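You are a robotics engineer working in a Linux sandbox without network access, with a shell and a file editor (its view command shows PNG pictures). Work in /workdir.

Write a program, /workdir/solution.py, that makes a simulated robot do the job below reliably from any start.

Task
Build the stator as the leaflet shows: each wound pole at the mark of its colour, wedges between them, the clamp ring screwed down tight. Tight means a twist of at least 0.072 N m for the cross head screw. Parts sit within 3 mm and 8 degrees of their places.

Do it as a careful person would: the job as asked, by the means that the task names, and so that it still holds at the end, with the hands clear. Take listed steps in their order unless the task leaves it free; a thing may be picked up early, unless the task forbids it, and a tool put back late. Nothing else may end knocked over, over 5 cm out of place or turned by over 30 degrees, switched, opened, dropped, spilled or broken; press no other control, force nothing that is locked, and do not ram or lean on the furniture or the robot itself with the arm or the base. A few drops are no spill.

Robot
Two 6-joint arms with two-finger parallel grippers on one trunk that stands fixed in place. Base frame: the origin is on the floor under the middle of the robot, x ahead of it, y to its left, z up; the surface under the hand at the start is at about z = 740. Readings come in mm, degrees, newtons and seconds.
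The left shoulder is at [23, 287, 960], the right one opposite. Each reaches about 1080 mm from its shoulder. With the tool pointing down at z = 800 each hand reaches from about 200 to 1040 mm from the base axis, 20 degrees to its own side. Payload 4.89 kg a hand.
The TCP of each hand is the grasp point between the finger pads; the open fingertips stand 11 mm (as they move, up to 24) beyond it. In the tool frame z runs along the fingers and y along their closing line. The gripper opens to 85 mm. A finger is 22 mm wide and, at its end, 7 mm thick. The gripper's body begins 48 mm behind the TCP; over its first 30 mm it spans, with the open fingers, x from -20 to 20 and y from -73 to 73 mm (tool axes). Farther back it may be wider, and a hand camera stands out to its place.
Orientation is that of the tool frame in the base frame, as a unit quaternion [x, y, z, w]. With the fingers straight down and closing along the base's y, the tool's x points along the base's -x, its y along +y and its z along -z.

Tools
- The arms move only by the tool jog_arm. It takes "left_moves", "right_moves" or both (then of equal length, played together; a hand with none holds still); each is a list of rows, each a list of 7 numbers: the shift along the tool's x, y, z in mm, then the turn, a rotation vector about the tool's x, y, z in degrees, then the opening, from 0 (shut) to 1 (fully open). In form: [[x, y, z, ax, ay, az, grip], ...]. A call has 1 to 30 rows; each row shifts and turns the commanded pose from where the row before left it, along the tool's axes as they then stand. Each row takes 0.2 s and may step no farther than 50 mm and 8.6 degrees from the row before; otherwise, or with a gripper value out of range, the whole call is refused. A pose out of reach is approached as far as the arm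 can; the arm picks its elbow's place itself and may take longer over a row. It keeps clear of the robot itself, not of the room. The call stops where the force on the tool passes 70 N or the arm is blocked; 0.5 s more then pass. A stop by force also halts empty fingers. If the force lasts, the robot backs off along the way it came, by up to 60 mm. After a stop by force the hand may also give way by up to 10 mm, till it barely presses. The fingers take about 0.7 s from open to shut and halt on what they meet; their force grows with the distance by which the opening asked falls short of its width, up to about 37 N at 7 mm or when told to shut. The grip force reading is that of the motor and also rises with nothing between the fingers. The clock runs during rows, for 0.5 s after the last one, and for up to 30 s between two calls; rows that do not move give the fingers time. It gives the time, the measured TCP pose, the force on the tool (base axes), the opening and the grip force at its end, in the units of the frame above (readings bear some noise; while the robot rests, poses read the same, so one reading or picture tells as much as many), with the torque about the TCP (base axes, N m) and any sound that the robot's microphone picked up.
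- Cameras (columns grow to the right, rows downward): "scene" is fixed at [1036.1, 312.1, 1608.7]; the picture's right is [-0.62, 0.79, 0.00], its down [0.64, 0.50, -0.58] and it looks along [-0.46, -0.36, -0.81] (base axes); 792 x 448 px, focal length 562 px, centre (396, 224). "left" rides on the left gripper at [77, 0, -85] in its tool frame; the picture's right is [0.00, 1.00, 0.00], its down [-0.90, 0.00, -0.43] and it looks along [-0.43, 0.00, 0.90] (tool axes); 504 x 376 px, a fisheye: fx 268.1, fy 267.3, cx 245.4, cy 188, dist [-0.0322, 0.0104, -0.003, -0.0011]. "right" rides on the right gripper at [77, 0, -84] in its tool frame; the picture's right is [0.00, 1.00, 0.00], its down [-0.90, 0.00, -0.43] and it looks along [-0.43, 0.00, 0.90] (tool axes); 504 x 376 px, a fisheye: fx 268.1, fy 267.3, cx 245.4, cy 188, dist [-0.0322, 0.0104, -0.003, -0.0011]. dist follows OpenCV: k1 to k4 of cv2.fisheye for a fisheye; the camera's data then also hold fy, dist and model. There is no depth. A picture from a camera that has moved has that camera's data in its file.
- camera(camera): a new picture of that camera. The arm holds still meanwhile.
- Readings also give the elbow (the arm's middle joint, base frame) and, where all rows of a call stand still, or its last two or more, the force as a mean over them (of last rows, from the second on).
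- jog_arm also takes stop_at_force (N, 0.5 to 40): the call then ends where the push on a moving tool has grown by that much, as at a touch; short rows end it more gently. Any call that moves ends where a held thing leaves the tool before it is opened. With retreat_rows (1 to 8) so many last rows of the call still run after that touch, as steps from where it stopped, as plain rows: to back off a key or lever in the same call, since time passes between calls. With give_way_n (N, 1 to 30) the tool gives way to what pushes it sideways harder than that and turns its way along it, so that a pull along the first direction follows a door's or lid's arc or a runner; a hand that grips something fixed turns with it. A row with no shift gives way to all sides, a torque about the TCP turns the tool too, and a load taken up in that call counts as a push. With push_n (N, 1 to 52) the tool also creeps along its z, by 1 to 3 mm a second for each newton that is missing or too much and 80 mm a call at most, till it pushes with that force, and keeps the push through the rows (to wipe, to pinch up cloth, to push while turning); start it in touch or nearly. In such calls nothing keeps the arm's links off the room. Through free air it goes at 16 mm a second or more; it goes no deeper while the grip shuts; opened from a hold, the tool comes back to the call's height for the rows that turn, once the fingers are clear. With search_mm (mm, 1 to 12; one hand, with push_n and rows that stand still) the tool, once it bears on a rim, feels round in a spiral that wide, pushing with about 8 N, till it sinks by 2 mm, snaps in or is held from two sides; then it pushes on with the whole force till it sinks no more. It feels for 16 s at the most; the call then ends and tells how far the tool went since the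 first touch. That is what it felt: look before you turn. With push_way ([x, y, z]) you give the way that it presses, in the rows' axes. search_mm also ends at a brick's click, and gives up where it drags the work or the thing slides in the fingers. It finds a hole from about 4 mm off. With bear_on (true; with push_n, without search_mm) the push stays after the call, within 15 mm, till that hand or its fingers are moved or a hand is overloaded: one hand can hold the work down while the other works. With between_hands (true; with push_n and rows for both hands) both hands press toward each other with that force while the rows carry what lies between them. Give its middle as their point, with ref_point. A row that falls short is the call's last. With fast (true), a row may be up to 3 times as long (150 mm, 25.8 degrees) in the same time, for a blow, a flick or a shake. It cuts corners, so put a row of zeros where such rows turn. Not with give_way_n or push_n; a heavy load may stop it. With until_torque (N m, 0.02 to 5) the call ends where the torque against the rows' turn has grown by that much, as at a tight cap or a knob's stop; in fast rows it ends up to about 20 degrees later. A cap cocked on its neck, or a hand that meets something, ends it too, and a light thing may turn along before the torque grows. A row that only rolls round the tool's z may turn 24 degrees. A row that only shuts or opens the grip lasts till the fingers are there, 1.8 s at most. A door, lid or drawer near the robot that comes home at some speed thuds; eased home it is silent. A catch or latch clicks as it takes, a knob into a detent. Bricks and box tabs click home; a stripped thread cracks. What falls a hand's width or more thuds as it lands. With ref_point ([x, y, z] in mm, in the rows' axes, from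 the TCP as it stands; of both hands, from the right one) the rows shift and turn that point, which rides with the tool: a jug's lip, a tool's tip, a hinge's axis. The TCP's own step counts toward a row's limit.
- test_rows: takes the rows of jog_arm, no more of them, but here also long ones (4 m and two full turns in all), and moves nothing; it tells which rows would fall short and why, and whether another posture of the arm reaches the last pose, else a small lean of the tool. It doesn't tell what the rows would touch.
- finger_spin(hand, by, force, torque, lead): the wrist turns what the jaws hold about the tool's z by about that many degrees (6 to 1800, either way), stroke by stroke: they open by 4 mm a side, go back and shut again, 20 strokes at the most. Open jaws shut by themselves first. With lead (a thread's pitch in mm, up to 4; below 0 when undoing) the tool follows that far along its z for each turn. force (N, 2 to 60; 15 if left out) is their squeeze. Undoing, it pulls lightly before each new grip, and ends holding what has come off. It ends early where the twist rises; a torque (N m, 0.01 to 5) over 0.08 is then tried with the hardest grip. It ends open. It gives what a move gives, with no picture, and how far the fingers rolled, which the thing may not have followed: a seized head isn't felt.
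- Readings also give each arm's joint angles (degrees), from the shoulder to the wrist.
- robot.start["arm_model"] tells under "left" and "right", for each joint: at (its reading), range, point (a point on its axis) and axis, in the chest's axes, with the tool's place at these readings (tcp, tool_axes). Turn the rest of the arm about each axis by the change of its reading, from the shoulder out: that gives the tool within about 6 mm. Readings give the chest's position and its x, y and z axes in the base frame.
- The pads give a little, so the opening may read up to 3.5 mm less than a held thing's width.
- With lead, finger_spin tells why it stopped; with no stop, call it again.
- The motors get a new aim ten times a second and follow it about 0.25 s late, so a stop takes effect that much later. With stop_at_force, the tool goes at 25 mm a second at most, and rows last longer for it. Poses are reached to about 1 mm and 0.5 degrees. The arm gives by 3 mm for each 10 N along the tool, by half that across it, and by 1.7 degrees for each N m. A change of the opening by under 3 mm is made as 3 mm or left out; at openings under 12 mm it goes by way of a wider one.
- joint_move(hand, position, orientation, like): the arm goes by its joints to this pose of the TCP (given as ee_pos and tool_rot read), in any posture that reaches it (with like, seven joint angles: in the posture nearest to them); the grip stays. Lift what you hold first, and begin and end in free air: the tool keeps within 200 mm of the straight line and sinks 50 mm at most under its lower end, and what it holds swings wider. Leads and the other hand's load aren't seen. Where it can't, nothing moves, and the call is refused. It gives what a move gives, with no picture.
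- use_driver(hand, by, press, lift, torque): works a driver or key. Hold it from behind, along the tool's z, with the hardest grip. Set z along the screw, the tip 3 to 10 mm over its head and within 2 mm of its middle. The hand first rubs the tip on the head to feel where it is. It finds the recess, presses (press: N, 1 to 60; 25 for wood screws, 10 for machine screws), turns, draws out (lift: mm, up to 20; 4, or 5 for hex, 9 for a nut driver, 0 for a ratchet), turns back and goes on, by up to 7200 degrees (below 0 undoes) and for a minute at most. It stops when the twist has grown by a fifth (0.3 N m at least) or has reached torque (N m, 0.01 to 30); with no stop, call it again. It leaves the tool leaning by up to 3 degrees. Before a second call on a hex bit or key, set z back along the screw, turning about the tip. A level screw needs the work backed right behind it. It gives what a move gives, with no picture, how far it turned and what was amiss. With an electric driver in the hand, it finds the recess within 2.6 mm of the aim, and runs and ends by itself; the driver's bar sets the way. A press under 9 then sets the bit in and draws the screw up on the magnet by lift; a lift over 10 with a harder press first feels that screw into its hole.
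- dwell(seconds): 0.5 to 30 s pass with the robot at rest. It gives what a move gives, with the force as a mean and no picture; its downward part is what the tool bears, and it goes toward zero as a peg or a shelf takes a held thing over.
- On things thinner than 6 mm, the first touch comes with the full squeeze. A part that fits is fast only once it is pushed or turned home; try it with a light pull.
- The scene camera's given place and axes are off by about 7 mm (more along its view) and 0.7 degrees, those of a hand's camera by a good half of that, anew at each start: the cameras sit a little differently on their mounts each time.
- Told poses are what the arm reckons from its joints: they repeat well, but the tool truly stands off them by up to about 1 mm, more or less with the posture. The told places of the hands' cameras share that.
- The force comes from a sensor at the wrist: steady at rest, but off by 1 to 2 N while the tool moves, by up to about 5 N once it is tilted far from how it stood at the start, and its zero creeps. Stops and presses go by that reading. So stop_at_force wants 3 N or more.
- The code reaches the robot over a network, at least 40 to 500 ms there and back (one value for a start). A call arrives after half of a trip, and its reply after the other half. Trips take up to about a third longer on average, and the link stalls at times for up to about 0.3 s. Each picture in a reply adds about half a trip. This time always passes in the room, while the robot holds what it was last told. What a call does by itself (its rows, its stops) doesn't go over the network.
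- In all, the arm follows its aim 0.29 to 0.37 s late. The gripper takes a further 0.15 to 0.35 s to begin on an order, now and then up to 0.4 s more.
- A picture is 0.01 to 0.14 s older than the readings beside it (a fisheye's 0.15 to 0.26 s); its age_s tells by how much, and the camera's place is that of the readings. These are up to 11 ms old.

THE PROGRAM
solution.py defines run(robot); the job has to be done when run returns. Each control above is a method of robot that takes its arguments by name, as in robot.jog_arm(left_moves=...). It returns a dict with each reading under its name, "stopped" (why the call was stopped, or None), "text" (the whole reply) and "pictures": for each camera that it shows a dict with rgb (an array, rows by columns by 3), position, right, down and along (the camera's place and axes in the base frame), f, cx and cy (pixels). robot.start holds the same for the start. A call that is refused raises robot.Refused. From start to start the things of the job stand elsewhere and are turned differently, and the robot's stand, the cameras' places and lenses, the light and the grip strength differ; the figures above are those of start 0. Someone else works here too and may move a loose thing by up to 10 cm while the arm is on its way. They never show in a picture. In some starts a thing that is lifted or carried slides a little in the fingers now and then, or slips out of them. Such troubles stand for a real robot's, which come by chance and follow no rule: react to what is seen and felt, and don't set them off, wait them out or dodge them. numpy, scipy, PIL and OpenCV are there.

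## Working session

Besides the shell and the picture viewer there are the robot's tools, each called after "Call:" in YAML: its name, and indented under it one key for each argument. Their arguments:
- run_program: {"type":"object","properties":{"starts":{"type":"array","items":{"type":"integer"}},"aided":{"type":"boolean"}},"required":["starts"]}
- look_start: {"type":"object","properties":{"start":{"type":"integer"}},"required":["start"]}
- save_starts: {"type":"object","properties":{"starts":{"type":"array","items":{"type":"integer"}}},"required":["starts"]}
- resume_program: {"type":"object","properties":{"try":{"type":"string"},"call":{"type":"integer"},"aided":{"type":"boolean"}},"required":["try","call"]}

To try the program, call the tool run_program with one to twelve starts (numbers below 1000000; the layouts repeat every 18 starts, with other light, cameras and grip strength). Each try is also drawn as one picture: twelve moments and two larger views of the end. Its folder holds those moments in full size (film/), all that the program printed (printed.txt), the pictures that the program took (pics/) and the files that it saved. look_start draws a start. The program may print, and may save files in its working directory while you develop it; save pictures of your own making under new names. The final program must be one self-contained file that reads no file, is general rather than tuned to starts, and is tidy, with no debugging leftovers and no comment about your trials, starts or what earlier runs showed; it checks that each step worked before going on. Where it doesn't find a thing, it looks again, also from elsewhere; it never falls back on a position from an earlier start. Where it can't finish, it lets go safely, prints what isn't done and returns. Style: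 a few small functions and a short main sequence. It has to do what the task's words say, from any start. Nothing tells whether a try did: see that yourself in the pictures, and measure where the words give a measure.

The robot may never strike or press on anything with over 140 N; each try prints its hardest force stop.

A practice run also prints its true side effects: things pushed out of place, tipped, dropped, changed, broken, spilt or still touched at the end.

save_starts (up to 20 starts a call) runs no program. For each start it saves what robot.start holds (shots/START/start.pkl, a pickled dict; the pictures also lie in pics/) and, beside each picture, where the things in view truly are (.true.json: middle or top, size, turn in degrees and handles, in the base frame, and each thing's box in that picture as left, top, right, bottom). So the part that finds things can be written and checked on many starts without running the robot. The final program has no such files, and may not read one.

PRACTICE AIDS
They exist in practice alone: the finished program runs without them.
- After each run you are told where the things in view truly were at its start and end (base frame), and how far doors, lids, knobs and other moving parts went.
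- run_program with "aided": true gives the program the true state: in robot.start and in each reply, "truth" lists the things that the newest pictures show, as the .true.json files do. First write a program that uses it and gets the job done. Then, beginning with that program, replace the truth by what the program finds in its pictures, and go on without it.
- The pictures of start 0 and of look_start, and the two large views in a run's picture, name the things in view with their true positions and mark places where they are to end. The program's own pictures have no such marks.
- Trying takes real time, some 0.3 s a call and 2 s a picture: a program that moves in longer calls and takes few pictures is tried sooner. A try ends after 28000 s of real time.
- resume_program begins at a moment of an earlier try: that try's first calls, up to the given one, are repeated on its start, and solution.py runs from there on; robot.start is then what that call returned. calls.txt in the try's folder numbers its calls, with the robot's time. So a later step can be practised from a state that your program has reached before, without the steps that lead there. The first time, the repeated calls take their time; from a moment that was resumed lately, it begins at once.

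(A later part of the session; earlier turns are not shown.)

```bash
cd /workdir; ls; ls dev dev/src; wc -l dev/src/*; cat dev/build.sh; cat dev/src/80*
```

```text
dev
pics
runs
shots
solution.py
start0
dev:
base0.py
base1.py
build.sh
data.py
debug.py
geo.py
inhand.py
lib.py
log.txt
mont.py
mz.sh
ok.sh
pics.py
runs.py
show.py
src
sub.py
sum.sh
vis0.py

dev/src:
10_geometry.py
20_shapes.py
30_vision.py
40_arm.py
50_kinds.py
60_bench.py
70_build.py
80_screws.py
90_main.py
   79 dev/src/10_geometry.py
  196 dev/src/20_shapes.py
  214 dev/src/30_vision.py
  211 dev/src/40_arm.py
  184 dev/src/50_kinds.py
  322 dev/src/60_bench.py
  184 dev/src/70_build.py
  172 dev/src/80_screws.py
   35 dev/src/90_main.py
 1597 total
#!/bin/bash
# build.sh [final | STATEFILE [EXPERIMENT]]
cd /workdir/dev
cat src/*.py > /workdir/solution.py
if [ "$1" != final ]; then
  if [ -n "$1" ]; then sed "s#^_RESUME = None#_RESUME = '$(realpath /workdir/runs/$1)'#" debug.py >> /workdir/solution.py; else cat debug.py >> /workdir/solution.py; fi
  [ -n "$2" ] && cat "$2" >> /workdir/solution.py
fi
python3 -c "import sys; sys.path.insert(0,'/workdir'); sys.dont_write_bytecode=True; import solution; print('ok')"


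# ------------------------------------------------------------------ screwing

HEAD, EAR = 63.0, 53.0  # heights in the jig: a loose screw's head and the ring's ears
FREE_RUN = 1950  # how far a screw turns at least before it comes down on the ring
TIGHT = 0.28  # the twist to tighten to: the 0.072 N m asked for, and well more than the sensor's noise on top
GRIP = DRIVER.grasps[0].after
Stroke = namedtuple("Stroke", "axis yaws")


@dataclass
class Screw:
    head: np.ndarray
    turned: float = 0.0
    holds: int = 0  # how many strokes in a row it has withstood


def driver_at(tip, axis, yaw):
    return moved(axis @ pose(yaw=yaw), tip)


def best_stroke(arm, head, relief):
    """The lean and the yaws of the longest stroke that the arm can make on a screw."""
    outward = heading(head - arm.base)
    yaws, strokes = np.arange(-200, 201, 5), []
    for lean in (0, 2, 4, 6, 8):
        axis = pose(yaw=outward, pitch=-lean)
        tools = [driver_at(head - 5 * UP, axis, yaw) @ GRIP for yaw in yaws]
        free = [arm.reaches(T, 2) and arm.reaches(moved(T, 20 * UP), -3) and arm.clearance(T, relief, 32) > 5
                for T in tools]
        for turn in (195, 105):
            firsts = [yaws[k] for k in range(turn // 5, len(free)) if all(free[k - turn // 5:k + 1])]
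            if firsts:
                strokes.append((Stroke(axis, firsts[len(firsts) // 2] - np.arange(0, turn + 1, 15)), turn - 20 * lean))
    return best_of(strokes)[0]


def driver_plan(bench, heads):
    """The nearest arm that reaches all the screws with the driver, and how it takes the driver."""
    driver, relief = bench.driver, bench.relief(but=bench.driver)
    for arm in sorted(bench.arms, key=lambda arm: gap(arm.base, place(driver.pose))):
        takes = [plan for plan in (Plan(arm, grasp, driver.pose) for grasp in DRIVER.grasps)
                 if can_take(plan, driver, relief) and arm.reaches(moved(driver.pose @ plan.grasp.before, 90 * UP), 3)]
        if takes and all(best_stroke(arm, head, relief) for head in heads):
            return min(takes, key=lambda plan: np.abs(arm.posture(driver.pose @ plan.grasp.before)[0][4:]).sum())
    return None


def tip_of(arm):
    return place(arm.pose @ arm.held)


def set_tip(arm, head, stroke):
    """Lowers the driver onto a screw's head; tells whether it stands on it."""
    over = head + 3 * UP
    arm.line(driver_at(over, stroke.axis, stroke.yaws[0]) @ inv(arm.held))
    for _ in range(4):
        if gap(over, tip_of(arm)) > 0.6:
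            arm.line(moved(arm.pose, over - tip_of(arm)))
    return arm.lower(tip_of(arm)[2] - TABLE - EAR + 4, 1.0, 3) and tip_of(arm)[2] > TABLE + EAR + 0.5


def idle_twists(arm, head, stroke):
    """What the wrist reads at each step of a stroke in free air, as its zero shifts with the way that it points."""
    twists = []
    for yaw in stroke.yaws[::-1]:
        arm.line(driver_at(head + 16 * UP, stroke.axis, yaw) @ inv(arm.held))
        twists.insert(0, arm.read("torque")[2])
    return np.array(twists)


def turn_screw(arm, head, stroke, idle, careful):
    """One stroke, which also rights the driver in the fingers; tells whether the screw held against it."""
    tip, grip = np.r_[head[:2], tip_of(arm)[2]], apply(inv(arm.held), (0, 0, 6))
    askew = np.r_[0, 0, 0, step_between(arm.held, inv(GRIP))[3:5], 0]
    helds = arm.held @ pose(grip) @ nudges(np.outer(np.linspace(0, 1, len(idle)), askew)) @ pose(-grip)
    size = 1 if careful else len(idle) - 1
    for first in range(0, len(idle) - 1, size):
        tip[2], last = tip_of(arm)[2], first + size
        poses = [driver_at(tip, stroke.axis, stroke.yaws[k]) @ inv(helds[k]) for k in range(first + 1, last + 1)]
        most = 0.45 + float(idle[first:last + 1].max() - idle[first])
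        stopped = arm.play(poses, push_n=10, push_way=(-arm.held[:3, 2]).tolist(), until_torque=most)
        arm.held = helds[last]
        if stopped or careful and arm.read("torque")[2] - idle[last] > TIGHT:
            arm.line(arm.pose @ arm.held @ pose(yaw=8) @ inv(arm.held))
            return careful
    return False


def swing_back(arm, head, stroke):
    """Lifts the tip off the screw and turns back to where a stroke begins."""
    arm.line(moved(arm.pose, (head[2] + 16 - tip_of(arm)[2]) * UP))
    behind = (stroke.yaws[0] - heading((inv(stroke.axis) @ arm.pose @ arm.held)[:, 0]) + 60) % 360 - 60
    yaws = stroke.yaws[0] - np.linspace(behind, 0, int(abs(behind) / 8) + 2)[1:]
    arm.play([driver_at(head + 12 * UP, stroke.axis, yaw) @ inv(arm.held) for yaw in yaws])


def sits_well(arm):
    """Whether the driver's handle still lies near the middle of the pads."""
    across, _, height = apply(inv(arm.held), (0, 0, 6))
    return abs(across) < 10 and 160 < height < 186


def drive_screw(bench, arm, screw):
    """Turns a screw, stroke by stroke, till it has twice held against the driver or that needs a new grip."""
    relief, misses = bench.relief(but=arm.thing), 0
    stroke = best_stroke(arm, screw.head, relief)
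    arm.travel(driver_at(screw.head + 16 * UP, stroke.axis, stroke.yaws.mean()) @ inv(arm.held), relief)
    idle, turn = idle_twists(arm, screw.head, stroke), np.ptp(stroke.yaws)
    head = screw.head + seeming_shift(bench, see_held(arm))
    while screw.holds < 2 and sits_well(arm):
        if screw.turned > 3 * FREE_RUN or misses > 4:
            raise Failure("a screw does not get tight")
        if set_tip(arm, head, stroke):
            held = turn_screw(arm, head, stroke, idle, screw.turned + turn > FREE_RUN)
            screw.holds, screw.turned, misses = screw.holds + 1 if held else 0, screw.turned + turn - 15, 0
        else:
            misses += 1
        swing_back(arm, head, stroke)
        see_held(arm)


def pick_up_driver(bench):
    """Puts the fallen driver into its stand, or turns it on the table so that a hand can."""
    driver, relief = bench.driver, bench.relief(but=bench.driver)
    seats = turns(place(bench.stand.pose), pose(DRIVER.stands * UP))

    def to_stand(thing):
        return next(plans(bench, thing, seats, DRIVER.descent, relief), None)

    plan = approach(bench, driver, lambda: to_stand(driver) or lay_anew(bench, driver, relief, to_stand))
    take(driver, plan)
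    driver.pose = plan.goal
    if driver.lies:
        return set_down(bench, plan)
    put_back(bench, plan.arm)


def find_stand(bench, view):
    """Finds the stand by itself, as the driver may lean in it."""
    guess = pose(np.r_[place(bench.driver.pose)[:2], TABLE])
    T, score = fit(STAND.shape, guess, [view], (15, 15, 0, 0, 0, 0))
    if bench.driver.lies or score < STAND.sure:
        raise Failure("the driver is not in its stand")
    bench.stand.pose = T


def use_driver(bench, screws):
    """Takes the driver from its stand, works on the screws while it sits well, and puts it back."""
    driver = bench.driver
    if driver.lies:
        return pick_up_driver(bench)
    plan = approach(bench, driver, lambda: driver_plan(bench, [screw.head for screw in screws]))
    arm = plan.arm
    find_stand(bench, arm.look())
    take(driver, plan)
    driver.pose[:2, 3] = place(bench.stand.pose)[:2]
    see_held(arm)
    if not sits_well(arm):
        raise Failure("the driver sits badly in the fingers")
    while screws and sits_well(arm):
        drive_screw(bench, arm, screws[0])
        if screws[0].holds == 2:
            bench.tight += 1
            screws.pop(0)
    put_back(bench, arm)


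def tighten_screws(bench):
    screws = [Screw(apply(bench.jig, polar(LUG_RADIUS, a, HEAD))) for a in LUG_ANGLES]
    persist(bench, DRIVER, lambda: use_driver(bench, screws), lambda: not screws and not bench.driver.lies)
```

```bash
cd /workdir/dev; cat src/10* src/20* 
```

```text
"""Builds the six pole stator in its jig: disc, poles, wedges, clamp ring and screws.

Things are found by fitting models of their edges and colours to the hand cameras'
pictures. Lengths are in mm and angles in degrees; a pose is a 4 x 4 matrix.
"""
from collections import namedtuple
from dataclasses import dataclass
from functools import cached_property, lru_cache
from itertools import islice, product

import cv2
import numpy as np
from numpy.linalg import inv, norm
from scipy.optimize import least_squares
from scipy.spatial import KDTree
from scipy.spatial.transform import Rotation

TABLE = 740.0
WORK = 445.0  # how far from the jig the things of this job lie
UP = np.array([0.0, 0.0, 1.0])


class Failure(Exception):
    """A step did not work."""


# ------------------------------------------------------------------ poses

def pose(place=(0, 0, 0), yaw=0.0, pitch=0.0, roll=0.0):
    T = np.eye(4)
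    T[:3, :3] = Rotation.from_euler("ZYX", [yaw, pitch, roll], degrees=True).as_matrix()
    T[:3, 3] = place
    return T


def nudges(steps):
    """Poses from rows of a shift and a rotation vector."""
    steps = np.asarray(steps, float)
    T = np.zeros(steps.shape[:-1] + (4, 4)) + np.eye(4)
    T[..., :3, :3] = Rotation.from_rotvec(steps[..., 3:], degrees=True).as_matrix()
    T[..., :3, 3] = steps[..., :3]
    return T


def step_between(A, B):
    """The shift and rotation vector that lead from A to B, in A's axes."""
    D = inv(A) @ B
    return np.r_[D[:3, 3], Rotation.from_matrix(D[:3, :3]).as_rotvec(degrees=True)]


def moved(T, shift):
    return pose(shift) @ T


def place(T):
    return T[:3, 3]


def apply(T, points):
    return np.asarray(points, float) @ np.swapaxes(T[..., :3, :3], -1, -2) + (
        T[..., None, :3, 3] if T.ndim > 2 else T[:3, 3])


def polar(radius, angle, z=0.0):
    return np.array([radius * np.cos(np.radians(angle)), radius * np.sin(np.radians(angle)), z])


def heading(v):
    return np.degrees(np.arctan2(v[1], v[0]))


def unit(v):
    return v / (norm(v, axis=-1, keepdims=True) + 1e-9)


def gap(a, b):
    """The distance between two points as seen from above."""
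    return norm(np.asarray(a)[..., :2] - np.asarray(b)[..., :2], axis=-1)


# ------------------------------------------------------------------ shapes

WALNUT = np.array([100, 79, 63])  # the table's colour

# Each colour's bounds. Brightness and chroma count against the table's; richness is the chroma against that around.
LIT = (0.18, 99)
COLOURS = {"red": dict(hue=(-10, 14), saturation=(0.48, 9), brightness=LIT),
           "yellow": dict(hue=(39, 65), saturation=(0.45, 9), brightness=LIT),
           "blue": dict(hue=(204, 248), saturation=(0.33, 9), brightness=LIT),
           "green": dict(hue=(105, 165), saturation=(0.3, 9), brightness=LIT),
           "wood": dict(hue=(13, 39), saturation=(0.23, 0.72), brightness=LIT),
           "pine": dict(hue=(20, 58), saturation=(0.25, 0.8), brightness=(1.25, 99), chroma=(1.35, 99)),
           "grey": dict(saturation=(-9, 0.23), brightness=LIT),
           "steel": dict(richness=(-9, 0.62)),
           "dark": dict(saturation=(-9, 0.42), brightness=(-9, 0.75))}
BLUR = dict(hue=6, saturation=0.1, brightness=0.35, chroma=0.6, richness=0.3)  # of those bounds


def circle(radius, centre=(0, 0), sides=24):
    return np.array([polar(radius, a)[:2] + centre[:2] for a in np.arange(sides) * 360 / sides])


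def rectangle(x0, x1, half):
    return np.array([(x0, -half), (x1, -half), (x1, half), (x0, half)], float)


def turned(outline, angle):
    return np.asarray(outline, float) @ pose(yaw=angle)[:2, :2].T


def along(a, b, spacing):
    n = max(1, round(norm(b - a) / spacing))
    return a + np.outer((np.arange(n) + 0.5) / n, b - a)


class Shape:
    """How a thing looks: points on its edges, coloured spots, and boxes that hide them."""

    def __init__(self, spacing):
        self.spacing = spacing
        self.edges = np.zeros((0, 13))  # point, direction, the two faces' normals, smooth
        self.spots = np.zeros((0, 7))  # point, normal, colour
        self.boxes = np.zeros((0, 2, 3))

    def edge(self, a, b, face, other, smooth=False):
        rows = [np.r_[p, unit(b - a), face, other, smooth] for p in along(a, b, self.spacing)]
        self.edges = np.vstack([self.edges, *rows])

    def spot(self, points, normal, colour):
        if colour:
            rows = [np.r_[p, normal, list(COLOURS).index(colour)] for p in points]
            self.spots = np.vstack([self.spots, *rows])
        return self

    def paint(self, outline, z, colour=None):
        """A flat outline that runs anticlockwise round its colour."""
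        corners = np.c_[outline, np.full(len(outline), z)]
        for a, b in zip(corners, np.roll(corners, -1, 0)):
            self.edge(a, b, UP, UP)
            self.spot(along(a, b, 2 * self.spacing) + 2 * np.cross(UP, unit(b - a)), UP, colour)
        return self

    def prism(self, outline, low, high, colour=None, hides=False, taper=1.0, ends=(True, True)):
        """An upright prism whose top is the outline times taper; a clockwise outline makes a hole."""
        feet = np.c_[outline, np.full(len(outline), low)]
        heads = np.c_[np.multiply(outline, taper), np.full(len(outline), high)]
        sides = unit(np.cross(np.roll(feet, -1, 0) - feet, heads - feet))
        for k, side in enumerate(sides):
            after = (k + 1) % len(sides)
            self.edge(feet[k], heads[k], side, sides[k - 1], side @ sides[k - 1] > 0.85)
            for corners, way, sharp in zip((feet, heads), (-UP, UP), ends):
                if sharp is not None:
                    self.edge(corners[k], corners[after], side, way if sharp else side)
                if sharp:
                    self.spot(along(corners[k], corners[after], 2 * self.spacing) - 2 * side, way, colour)
            if high - low > 10:
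                for foot, head in zip(*(along(c[k], c[after], 2 * self.spacing) for c in (feet, heads))):
                    self.spot(along(foot, head, 2 * self.spacing), side, colour)
        if hides:
            self.boxes = np.vstack([self.boxes, [[feet.min(0) + 0.3, heads.max(0) - 0.3]]])
        return self

    @property
    def points(self):
        return np.vstack([self.edges[:, :3], self.spots[:, :3]])

    def middle(self, T):
        """The middle of the shape's axis when its pose is T."""
        return apply(T, (0, 0, (self.edges[:, 2].min() + self.edges[:, 2].max()) / 2))

    def lying(self, roll, pitch=90):
        """Its pose when it lies along the x axis, rolled about its own."""
        T = pose(pitch=pitch) @ pose(yaw=roll)
        return moved(T, (-self.middle(T)[0], 0, -apply(T, self.points)[:, 2].min()))


POLE_ANGLES = {"red": (0, 180), "yellow": (60, 240), "blue": (120, 300)}
LUG_ANGLES, LUG_RADIUS, BORE, RIM = (30, 150, 270), 76.0, 67.1, 48.0


def jig_shape():
    shape = Shape(5).paint(circle(BORE, sides=72), RIM).paint(rectangle(-92, 92, 92), 8)
    slot = [(51, -14.5), (51, -4.5), (58.6, -7.1), (58.6, 7.1), (51, 4.5), (51, 14.5)]
    shape.paint(np.vstack([turned(slot, a) for a in range(0, 360, 60)]), RIM)
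    for colour, angles in POLE_ANGLES.items():
        for a in angles:
            shape.paint(circle(3.8, polar(62.7, a), 10), RIM, colour)
            shape.paint(turned(rectangle(74, 89, 9.2), a), 8, colour)
    for a in LUG_ANGLES:
        shape.paint(circle(8.4, polar(LUG_RADIUS, a), 12), RIM)
        shape.paint(circle(2.3, polar(LUG_RADIUS, a), 8), RIM)
    shape.boxes = np.array([[(-x, -y, 9), (x, y, RIM - 1)] for x, y in ((62, 25), (47, 47), (25, 62))])
    return shape


def disc_shape():
    shape = Shape(6).prism(circle(48.5, sides=48), 0, 2, "grey").prism(circle(20.3), 2, 18, "grey")
    return shape.paint(circle(17), 18)


def pole_shape(colour):
    shape = Shape(3.5).prism(rectangle(-5.6, 5.6, 7.2), 44.5, 57, colour, True)
    shape.prism(rectangle(-9.4, -7.5, 15.6), 2, 43.2, colour).prism(rectangle(7.8, 9.5, 15.6), 2, 43.2, colour)
    for y in (-15.5, 15.5):
        shape.edge(np.array([-7.5, y, 4.2]), np.array([7.8, y, 4.2]), unit(np.array([0, y, 0])), -UP)
    shape.boxes = np.vstack([shape.boxes, [[(-9.1, -15, 5), (9.2, 15, 42.2)]]])
    shape.prism(rectangle(-14.5, -9.4, 11.7), 8, 38, "grey", True)
    return shape.prism([(9.5, -4.4), (17.2, -6.6), (17.2, 6.6), (9.5, 4.4)], 8, 38, "grey", True)


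def wedge_shape():
    outline = np.array([(-6.8, 2.2), (-6.8, -2.2), (7, -10.1), (7, 10.1)])
    shape = Shape(2.5).prism(outline, 4, 55, "green", ends=(None, True))
    return shape.prism(0.8 * outline, 0, 4, taper=1.25, ends=(True, None))


def ring_shape():
    shape = Shape(6).prism(circle(67.3, sides=60), 0, 10, "grey").prism(circle(54, sides=48)[::-1], 0, 10, "grey")
    for a in LUG_ANGLES:
        shape.paint(circle(8.5, polar(LUG_RADIUS, a), 16), 5.5, "grey")
        shape.paint(circle(3.2, polar(LUG_RADIUS, a), 10), 5.5)
    return shape


def screw_shape(bare=False):
    """A screw; only on the bare table does the colour of its sides set it off."""
    shape = Shape(1.5).prism(circle(4.25, sides=16), 13, 17.7, hides=not bare)
    shape.prism(circle(2.4, sides=16), 0.2, 13, ends=(True, None))
    if not bare:
        return shape.spot([(0, 0, 18)], UP, "steel")
    for a in range(0, 360, 30):
        sides = [polar(radius, a, z) for radius, z in ((2, 3), (2, 9), (3.9, 13.6), (3.9, 15.3), (3.9, 17))]
        shape.spot(sides, polar(1, a), "grey").spot([polar(2, a, 17.7)], UP, "grey")
    return shape


def driver_shape():
    shape = Shape(4).prism(circle(2.75, sides=16), 3, 98, ends=(False, None))
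    shape.prism(circle(12.2), 103, 125.7, "red", ends=(False, False))
    shape.prism(circle(12), 125.7, 150, taper=1.3, ends=(None, None))
    shape.prism(circle(15.6), 150, 187.7, taper=1.04, ends=(None, False))
    return shape.prism(circle(16.2), 187.7, 202, "red", taper=0.9, ends=(None, True))


def driver_marks():
    """The driver's shaft and the borders of its colours, which look alike from all sides of its oval handle."""
    shape = Shape(4).prism(circle(2.75, sides=16), 4, 95, ends=(None, None))
    borders = [(2.75, 3.3, 48, None, "dark"), (2.75, 15.5, 16, "dark", None), (11.7, 103.2, 24, None, "red"),
               (11.9, 125.7, 36, "red", "dark"), (16, 187.7, 72, "dark", "red")]
    for radius, z, sides, below, above in borders:
        corners = np.c_[circle(radius, sides=sides), np.full(sides, z)]
        for a, b in zip(corners, np.roll(corners, -1, 0)):
            side = unit((a + b) * (1, 1, 0))
            shape.edge(a, b, side, side)
            shape.spot([a - side - 2 * UP], side, below).spot([a - side + 3 * UP], side, above)
    return shape


def stand_shape():
    shape = Shape(4).prism(circle(17.2), 5.5, 61.3, ends=(None, True)).paint(circle(9.2, sides=16), 61.3)
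    shape.boxes = np.array([[(-14, -14, 6.5), (14, 14, 60)]])
    return shape.paint(circle(26.2, sides=32), 5.5)


def leaflet_shape():
    """The leaflet's face, which leans back from its foot on the x axis."""
    shape, rise, normal = Shape(15), np.array([0, -134.0, 265]), unit(np.array([0, 265.0, 134]))
    left, right = np.array([-210.0, 0, 0]), np.array([210.0, 0, 0])
    for a, b in ((left, right), (left, left + rise), (right, right + rise), (left + rise, right + rise)):
        shape.edge(a, b, normal, normal)
    for foot in along(left, right, 20):
        shape.spot(along(foot, foot + rise, 20), normal, "grey")
        shape.spot([foot + (0, y, 0) for y in (6, 14, 22)], UP, "wood")
    return shape
```

```bash
cd /workdir/dev; cat src/30* src/40*
```

```text
# ------------------------------------------------------------------ seeing

FULL = 255  # stands for 1 in the maps made from a picture


def finger_length(width):
    """How far the fingertips stand beyond the TCP at this opening."""
    return np.sqrt(57.5 ** 2 - (37 - (85.4 - width) / 2) ** 2) - 33


def hand_boxes(width):
    """The fingers and the gripper's body as boxes in the tool frame."""
    end, half = finger_length(width), width / 2
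    finger = [[(-11, half, end - 37), (11, half + 8, end)], [(-11, half, end - 37), (11, half + 13, end - 20)],
              [(-14, half, -36), (14, half + 22, -14)], [(-18, half, -50), (18, half + 38, -26)]]
    mirrored = [[(a[0], -b[1], a[2]), (b[0], -a[1], b[2])] for a, b in finger]
    return np.array(finger + mirrored + [[(-20, -73, -100), (20, 73, -44)]])


def hidden(points, eye, boxes):
    """Whether a box lies between each point and the eye."""
    ends = (boxes[:, :, None] - points) / (eye - points + 1e-9)
    enter, leave = ends.min(1).max(-1), ends.max(1).min(-1)
    return ((enter < leave) & (leave > 0) & (enter < 1)).any(0)


def edge_field(rgb):
    """Edge directions as doubled angles, their strength scaled by the contrast around."""
    image = cv2.resize(rgb, None, fx=2, fy=2, interpolation=cv2.INTER_CUBIC).astype(np.float32)
    image = cv2.GaussianBlur(image * (100 / np.median(image[:400])), (0, 0), 1.0)
    gx, gy = cv2.Sobel(image, -1, 1, 0), cv2.Sobel(image, -1, 0, 1)
    xx, xy, yy = (gx * gx).sum(2), (gx * gy).sum(2), (gy * gy).sum(2)
    strength = np.sqrt(xx + yy) + 1e-3
    scale = strength * (1.5 * cv2.GaussianBlur(strength, (0, 0), 3) + 30)
    return np.round(np.dstack([(yy - xx) / scale, -2 * xy / scale]) * FULL).astype(np.int16)


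def colour_maps(rgb):
    """How well each pixel suits each of the colours."""
    image = cv2.GaussianBlur(rgb.astype(np.float32), (0, 0), 0.6)
    hue, saturation, value = cv2.split(cv2.cvtColor(image + 1, cv2.COLOR_RGB2HSV))
    chroma, brown = saturation * value, (abs(hue - 25) < 12) & (saturation > 0.25) & (value > 20)
    table = (np.median(value[brown]), np.median(chroma[brown])) if brown.sum() > 500 else (80, 30)
    around = cv2.morphologyEx(chroma, cv2.MORPH_CLOSE, np.ones((21, 21)))
    traits = dict(hue=(hue + 60) % 360 - 60, saturation=saturation, brightness=value / table[0],
                  chroma=chroma / table[1], richness=chroma / (around + 1))
    margins = (np.min([np.minimum(traits[trait] - low, high - traits[trait]) / BLUR[trait]
                       for trait, (low, high) in bounds.items()], 0) for bounds in COLOURS.values())
    return [(np.clip(0.5 + margin, 0, 1) * FULL).astype(np.uint8) for margin in margins]


def sample(image, pixels):
    return cv2.remap(image, pixels.astype(np.float32), None, cv2.INTER_LINEAR) / np.float32(FULL)


class View:
    """A picture from a hand's camera."""

    def __init__(self, picture, arm):
        self.arm, self.tool, self.boxes = arm, arm.pose, hand_boxes(arm.width)
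        self.told = pose(picture["position"])
        axes = np.array([picture["right"], picture["down"], picture["along"]]).T
        self.told[:3, :3] = Rotation.from_matrix(axes).as_matrix()
        self.focal = np.array([picture["f"], picture["fy"]], np.float32)
        self.centre = np.array([picture["cx"], picture["cy"]], np.float32)
        self.bend = np.array([*picture["dist"][::-1], 1], np.float32)
        self.size = np.array(picture["rgb"].shape[1::-1])
        self.rgb, self.field = picture["rgb"], edge_field(picture["rgb"])

    @cached_property
    def colours(self):
        return colour_maps(self.rgb * self.arm.gains)

    @property
    def camera(self):
        return self.told @ self.arm.mount

    def pixels(self, points, T=np.eye(4)):
        q = apply(inv(self.camera) @ T, points).astype(np.float32 if T.ndim > 2 else float)
        off = np.hypot(q[..., 0], q[..., 1]) + 1e-6
        angle = np.arctan2(off, q[..., 2])
        return q[..., :2] * (angle * np.polyval(self.bend, angle ** 2) / off)[..., None] * self.focal + self.centre

    def shows(self, points):
        """Whether the points lie in the picture and clear of the fingers."""
        pixels, to_tool = self.pixels(points), inv(self.tool)
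        inside = ((pixels > 3) & (pixels < self.size - 4)).all(-1) & (norm(pixels - self.centre, axis=-1) < 255)
        return inside & ~hidden(apply(to_tool, points), apply(to_tool, place(self.camera)), self.boxes)

    def scorer(self, shape, T):
        """A function that rates poses near T by the edges and the colours that show here."""
        eye, edges, spots = apply(inv(T), place(self.camera)), shape.edges, shape.spots
        front = [((eye - edges[:, :3]) * edges[:, k:k + 3]).sum(1) > 0 for k in (6, 9)]
        edges = edges[np.where(edges[:, 12], front[0] ^ front[1], front[0] | front[1])]
        spots = spots[(unit(eye - spots[:, :3]) * spots[:, 3:6]).sum(1) > 0.2]
        edges, spots = (rows[~hidden(rows[:, :3], eye, shape.boxes) & self.shows(apply(T, rows[:, :3]))]
                        for rows in (edges, spots))
        run = (self.pixels(edges[:, :3] + edges[:, 3:6], T) - self.pixels(edges[:, :3], T)) @ [1, 1j]
        weight = run ** 2 / (abs(run) + 1e-6)

        def rate(poses):
            sums = np.zeros((len(poses), 4)) + [0, abs(run).sum(), 0, len(spots)]
            if len(edges):
                field = sample(self.field, 2 * self.pixels(edges[:, :3], poses) + 0.5)
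                sums[:, 0] = field[..., 0] @ weight.real + field[..., 1] @ weight.imag
            for colour in set(spots[:, 6]):
                pixels = self.pixels(spots[spots[:, 6] == colour, :3], poses)
                sums[:, 2] += sample(self.colours[int(colour)], pixels).sum(1)
            return sums
        return rate


def white_balance(views):
    """Gains that give the table's top, which fills most of the ground before the robot, its own colour."""
    points = np.array(list(product(range(650, 950, 10), range(-250, 250, 10), [TABLE])))
    colours = []
    for view in views:
        columns, rows = view.pixels(points[view.shows(points)]).astype(int).T
        colours.append(view.rgb[rows, columns])
    gains = WALNUT / np.median(np.vstack(colours), 0)
    return gains / gains.mean()


def rating(scorers, poses):
    edge, length, colour, count = sum(rate(poses) for rate in scorers).T
    return 0.7 * edge / (length + 20) + 0.3 * colour / (count + 1)


def best_of(results):
    """Of pairs of something and its rating, the best."""
    return max(results, key=lambda result: result[1], default=(None, 0))


def nudged(T, steps, pivot=None):
    """T shifted along and turned about a pivot's axes; by default the base's axes at T's place."""
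    pivot = pose(place(T)) if pivot is None else pivot
    return pivot @ nudges(steps) @ inv(pivot) @ T


def fit(shape, T, views, spans, pivot=None, grain=1.0):
    """The pose within spans (shifts and turns) of T that suits the views best, and its rating.

    What shows is judged anew only in a search of wide turns, so that no pose gains by leaving the picture.
    """
    def scorers_at(step):
        return narrow or [view.scorer(shape, nudged(T, step, pivot)) for view in views]

    narrow = [view.scorer(shape, T) for view in views if max(spans[3:]) <= 10]
    pivot = pose(shape.middle(T)) if pivot is None else pivot
    points = apply(inv(pivot) @ T, shape.edges[:, :3])
    pixel = grain * min(norm(place(view.camera) - apply(pivot, points.mean(0))) / view.focal[0] for view in views)
    levers = np.radians([np.percentile(norm(np.delete(points, k, 1), axis=1), 80) for k in range(3)])
    step = np.r_[[2 * pixel] * 3, np.minimum(3 * pixel / levers, 15)] * (np.array(spans) > 0)
    grids = [np.arange(-(span // size), span // size + 1) * size if span else [0] for span, size in zip(spans, step)]
    shifts = np.array(list(product(*grids[:3], [0], [0], [0])))
    starts = []
    for turn in product([0], [0], [0], *grids[3:]):
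        scores = rating(scorers_at(turn), nudged(T, shifts + turn, pivot))
        starts.append((scores.max(), shifts[scores.argmax()] + turn))
    around = np.array(list(product(*[(0, -size, size) if size else [0] for size in step])))
    results = []
    for _, best in sorted(starts, key=lambda start: -start[0])[:4]:
        scorers = scorers_at(best)
        for scale in (0.5, 0.5, 0.25, 0.25, 0.12, 0.12, 0.06):
            scores = rating(scorers, nudged(T, best + around * scale, pivot))
            best = best + around[scores.argmax()] * scale
        results.append((nudged(T, best, pivot), scores.max()))
    return best_of(results)


class Chart:
    """The colours that views show over the table, layer by layer, as seen from above."""
    CELL = 4.0

    def __init__(self, views):
        self.views, self.layers = views, {}
        self.grid = np.dstack(np.meshgrid(np.arange(250, 1150, self.CELL), np.arange(-600, 600, self.CELL)))

    def layer(self, height):
        if height not in self.layers:
            points = np.dstack([self.grid, np.full(self.grid.shape[:2], TABLE + height)])
            total, weights = 0, 1e-3
            for view in self.views:
                weight = view.shows(points.reshape(-1, 3)).reshape(points.shape[:2])
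                weight = weight * (400 / norm(points - place(view.camera), axis=-1)) ** 2
                pixels = view.pixels(points)
                total += np.array([sample(colour, pixels) for colour in view.colours]) * weight
                weights += weight
            self.layers[height] = dict(zip(COLOURS, np.float32(total / weights)))
        return self.layers[height]

    def share(self, colour, height, inner, outer):
        """The share of a colour in a ring round each cell; after "no" or "all", how well that word holds."""
        span = np.arange(-(outer // self.CELL), outer // self.CELL + 1) * self.CELL
        radius = np.hypot(*np.meshgrid(span, span))
        ring = ((radius >= inner) & (radius <= outer)).astype(float)
        share = cv2.filter2D(self.layer(height)[colour.split()[-1]], -1, ring / ring.sum())
        return np.clip({"no": 1 - 3 * share, "all": 3 * share - 1.35}.get(colour.split()[0], share), 0, 1)

    def bareness(self, room):
        """A function that tells the least share of bare table within some room round any of its points."""
        share = self.share("wood", 0, 0, room) * FULL
        return lambda points: sample(share, (np.atleast_2d(points)[None, :, :2] - self.grid[0, 0]) / self.CELL).min()

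    def peaks(self, signs, count, apart, within=True):
        """The places where all the signs of a thing come together best, and how well."""
        votes, found = np.prod([self.share(*sign) for sign in signs], 0) * within, []
        votes /= votes.max() + 1e-9
        while len(found) < count and votes.max() > 0.08:
            point = np.r_[self.grid.reshape(-1, 2)[votes.argmax()], TABLE]
            found.append((point, votes.max()))
            votes[gap(self.grid, point) < apart] = 0
        return found

# ------------------------------------------------------------------ arms

UPPER_ARM, FOREARM, STRETCH = 425.0, 392.0, 808.0  # the long links, and how far they may be stretched
OFFSET, KNUCKLE, HAND = 133.5, 100.0, 242.0  # the wrist's links: sideways, onward and out to the TCP


def pointing(yaw, tilt=0.0):
    """The tool at the origin, pointing down but for a tilt about its closing line."""
    return pose(yaw=yaw, pitch=180 - tilt)


def backed(T, distance):
    return T @ pose((0, 0, -distance))


def box_points(boxes, spacing):
    grids = [[np.linspace(a, b, int(np.ceil((b - a) / spacing)) + 1) for a, b in zip(*box)] for box in boxes]
    return np.array([point for grid in grids for point in product(*grid)])


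BODY = box_points([[(-20, -73, -100), (20, 73, -48)], [(68, -14, -112), (96, 14, -84)],
                   [(-57, -20, -120), (-28, 20, -82)], [(-38, -38, -190), (38, 38, -98)]], 20)
BALL = np.array([polar(np.cos(dip), a, -np.sin(dip)) for dip in (0, 0.5, 1.0, 1.5) for a in range(0, 360, 30)])


@lru_cache(None)
def hand_points(width):
    return np.vstack([box_points(hand_boxes(width)[:-1], 9), BODY])


class Relief:
    """How high things stand over the table, each grown by its margin."""
    CELL = 2.0

    def __init__(self, things):
        self.heights = np.full((700, 800), TABLE, np.float32)
        for margin in {thing.kind.margin for thing in things}:
            points = np.vstack([thing.points for thing in things if thing.kind.margin == margin])
            layer, size = np.zeros_like(self.heights), int(2 * margin / self.CELL) + 1
            np.maximum.at(layer, self.cells(points), points[:, 2])
            layer = cv2.dilate(layer, cv2.getStructuringElement(cv2.MORPH_ELLIPSE, (size, size)))
            self.heights = np.maximum(self.heights, layer + max(0, margin - 4))

    def cells(self, points):
        cells = np.round((points[:, :2] + (0, 800)) / self.CELL).astype(int)
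        return tuple(np.clip(cells, 0, np.subtract(self.heights.shape, 1)).T)

    def clearance(self, points):
        return (points[:, 2] - self.heights[self.cells(points)]).min()


class Arm:
    """One arm. Its posture is: swing, radius, TCP height, and the wrist's pitch, side tilt and roll."""

    def __init__(self, robot, name):
        self.robot, self.name, self.reading = robot, name, robot.start
        self.side = 1 if name == "right" else -1
        self.base = np.array([60, -420.0 * self.side, 960])
        self.mount = np.eye(4)  # where the camera truly sits, from where it is told to
        self.gains = np.ones(3)  # that undo the camera's colour cast
        self.opening = 85.0
        self.thing, self.held = None, None  # what it holds, and that thing's pose in the tool frame

    def read(self, name):
        return np.array(self.reading[f"{self.name}_{name}"], float)

    @property
    def pose(self):
        T = pose(self.read("ee_pos"))
        T[:3, :3] = Rotation.from_quat(self.read("tool_rot")).as_matrix()
        return T

    @property
    def width(self):
        return float(self.read("gripper_width"))

    def posture(self, T):
        """The postures for tool poses, and how far each stretches the arm."""
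        wrist = T[..., :3, 3] - HAND * T[..., :3, 2] - self.base
        out = np.maximum(norm(wrist[..., :2], axis=-1), OFFSET + 0.5)
        swing = np.arctan2(wrist[..., 1], wrist[..., 0]) - np.arcsin(self.side * OFFSET / out)
        ahead, left = ((np.cos(a)[..., None] * T[..., 0, :3] + np.sin(a)[..., None] * T[..., 1, :3])
                       for a in (swing, swing + np.pi / 2))
        pitch = np.arctan2(-ahead[..., 2], -T[..., 2, 2])
        radius = np.sqrt(out ** 2 - OFFSET ** 2) - KNUCKLE * np.cos(pitch)
        angles = np.degrees([swing, pitch, np.arcsin(left[..., 2]), np.arctan2(-left[..., 0], left[..., 1])])
        posture = np.stack([angles[0], radius, T[..., 2, 3], *angles[1:]], -1)
        return posture, np.hypot(radius, wrist[..., 2] + KNUCKLE * np.sin(pitch))

    def tool_at(self, posture):
        swing, radius, height, pitch, tilt, roll = posture
        wrist = (radius + KNUCKLE * np.cos(np.radians(pitch)), self.side * OFFSET, 0)
        T = pose(self.base, swing) @ pose(wrist, 0, pitch, tilt) @ pose(yaw=roll) @ pointing(0) @ pose((0, 0, HAND))
        T[2, 3] = height
        return T

    def reaches(self, T, spare=0):
        posture, stretch = self.posture(T)
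        radius, roll, down = posture[..., 1], posture[..., 5], -T[..., 2, 2]
        return (stretch < STRETCH - spare) & (radius > 130) & (abs(roll) < 171 - spare) & (down > 0.55)

    def points(self, T, width):
        """Points on the hand, the wrist and the forearm."""
        (swing, radius, _, pitch, _, _), stretch = self.posture(T)
        wrist = place(backed(T, HAND))
        knuckle = wrist - KNUCKLE * pose(yaw=swing, pitch=pitch)[:3, 0]
        forearm = self.base + polar(radius, swing, knuckle[2] - self.base[2])
        bend = np.arccos(min(1, (stretch ** 2 + FOREARM ** 2 - UPPER_ARM ** 2) / (2 * FOREARM * stretch)))
        rise = bend - np.arctan2(knuckle[2] - self.base[2], radius)
        to_elbow = polar(-np.cos(rise), swing, np.sin(rise))
        balls = [wrist, knuckle, (knuckle + forearm) / 2, forearm, forearm + 70 * to_elbow, forearm + 140 * to_elbow]
        return np.vstack([apply(T, hand_points(round(width)))] + [centre + 48 * BALL for centre in balls])

    def clearance(self, T, relief, width):
        return relief.clearance(self.points(T, width))

    def sweep(self, a, b):
        """Tool poses from posture a to posture b, each within a row's step of the one before."""
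        count = 1
        while norm(b - a) > 0.01:
            poses = [self.tool_at(a + (b - a) * k / count) for k in range(count + 1)]
            steps = np.array([step_between(A, B) for A, B in zip(poses, poses[1:])])
            excess = max(norm(steps[:, :3], axis=1).max() / 42, norm(steps[:, 3:], axis=1).max() / 8)
            if excess <= 1:
                return poses[1:]
            count = int(count * excess) + 1
        return []

    def route(self, goal, relief):
        """Legs that lead up, over and down to the goal, clear of all things."""
        def clearance(T):
            return relief.clearance(np.vstack([self.points(T, self.width), apply(T, load)]))

        load = apply(self.held, self.thing.kind.shape.points) if self.thing else np.zeros((0, 3))
        start, end = (self.posture(T)[0] for T in (self.pose, goal))
        needs = [min(clearance(self.pose), 8) - 1, 8, min(clearance(goal), 8) - 1]
        low, high = sorted((start[2], end[2]))
        for rise, pull in sorted(product((0, 25, 60, 110, 170, 230, 290), (0, 40, 100, 180, 260)), key=sum):
            height, radius = max(low + rise, min(high, 930)), max(start[1], end[1]) - pull
            stops = [start, *(np.r_[p[0], min(p[1], radius), max(p[2], height), p[3:]] for p in (start, end)), end]
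            legs = [self.sweep(a, b) for a, b in zip(stops, stops[1:])]
            if all(self.reaches(T, -4) and clearance(T) >= need for leg, need in zip(legs, needs) for T in leg):
                return legs
        raise Failure(f"the {self.name} arm has no clear way")

    def jog(self, rows, **options):
        try:
            self.reading = self.robot.jog_arm(**{f"{self.name}_moves": rows}, **options)
        except self.robot.Refused as refusal:
            raise Failure(f"a move was refused: {refusal}") from refusal
        if self.thing and (self.width < 3 or "left the tool" in (self.reading["stopped"] or "")):
            kind, self.thing = self.thing.kind, None
            self.play([self.pose] * 5)
            if self.width > 3:  # it still hangs by a corner
                self.lower(self.pose[2, 3] - TABLE)
                self.release(kind.slack)
            raise Failure(f"the {kind.name} slipped out of the fingers")
        return bool(self.reading["stopped"])

    def play(self, poses, step=45.0, **options):
        """Takes the tool straight from pose to pose; tells whether something stopped it."""
        rows = []
        for A, B in zip([self.pose, *poses], poses):
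            way = step_between(A, B)
            count = int(max(norm(way[:3]) / step, norm(way[3:]) / 8.4)) + 1
            stops = nudges(np.outer(np.linspace(0, 1, count + 1), way))
            rows += [[*step_between(a, b).tolist(), self.opening / 85] for a, b in zip(stops, stops[1:])]
        for first in range(0, len(rows), 30):
            if self.jog(rows[first:first + 30], **options):
                return True
        return False

    def line(self, goal, step=25.0, **options):
        return self.play([goal], step, **options)

    def settle(self, goal):
        """Goes straight to a near pose, and again while the reading is off."""
        for _ in range(3):
            miss = step_between(self.pose, goal)
            if gap(place(self.pose), place(goal)) > 0.6 or norm(miss[:3]) > 1.2 or norm(miss[3:]) > 0.6:
                self.line(goal)

    def travel(self, goal, relief):
        for leg in self.route(goal, relief):
            if self.play(leg):
                raise Failure(f"the {self.name} arm was stopped on its way")

    def lower(self, depth, step=2.0, force=4):
        """Goes down by depth at most; tells whether it touched something."""
        return self.line(moved(self.pose, -depth * UP), step, stop_at_force=force)

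    def feel_down(self):
        """Feels round for the opening that the held thing has missed, and pushes it down that."""
        self.jog([[0.0] * 7] * 3, push_n=10, search_mm=3, push_way=(-self.pose[2, :3]).tolist())

    def fingers(self, opening):
        if opening:
            self.thing = None
        if opening != self.opening:
            self.opening = float(opening)
            self.play([self.pose])

    def release(self, slack):
        self.fingers(self.width + slack)
        self.line(moved(self.pose, 25 * UP))
        self.line(backed(self.pose, 25))

    def look(self):
        return View(self.robot.camera(camera=self.name)["pictures"][self.name], self)
```

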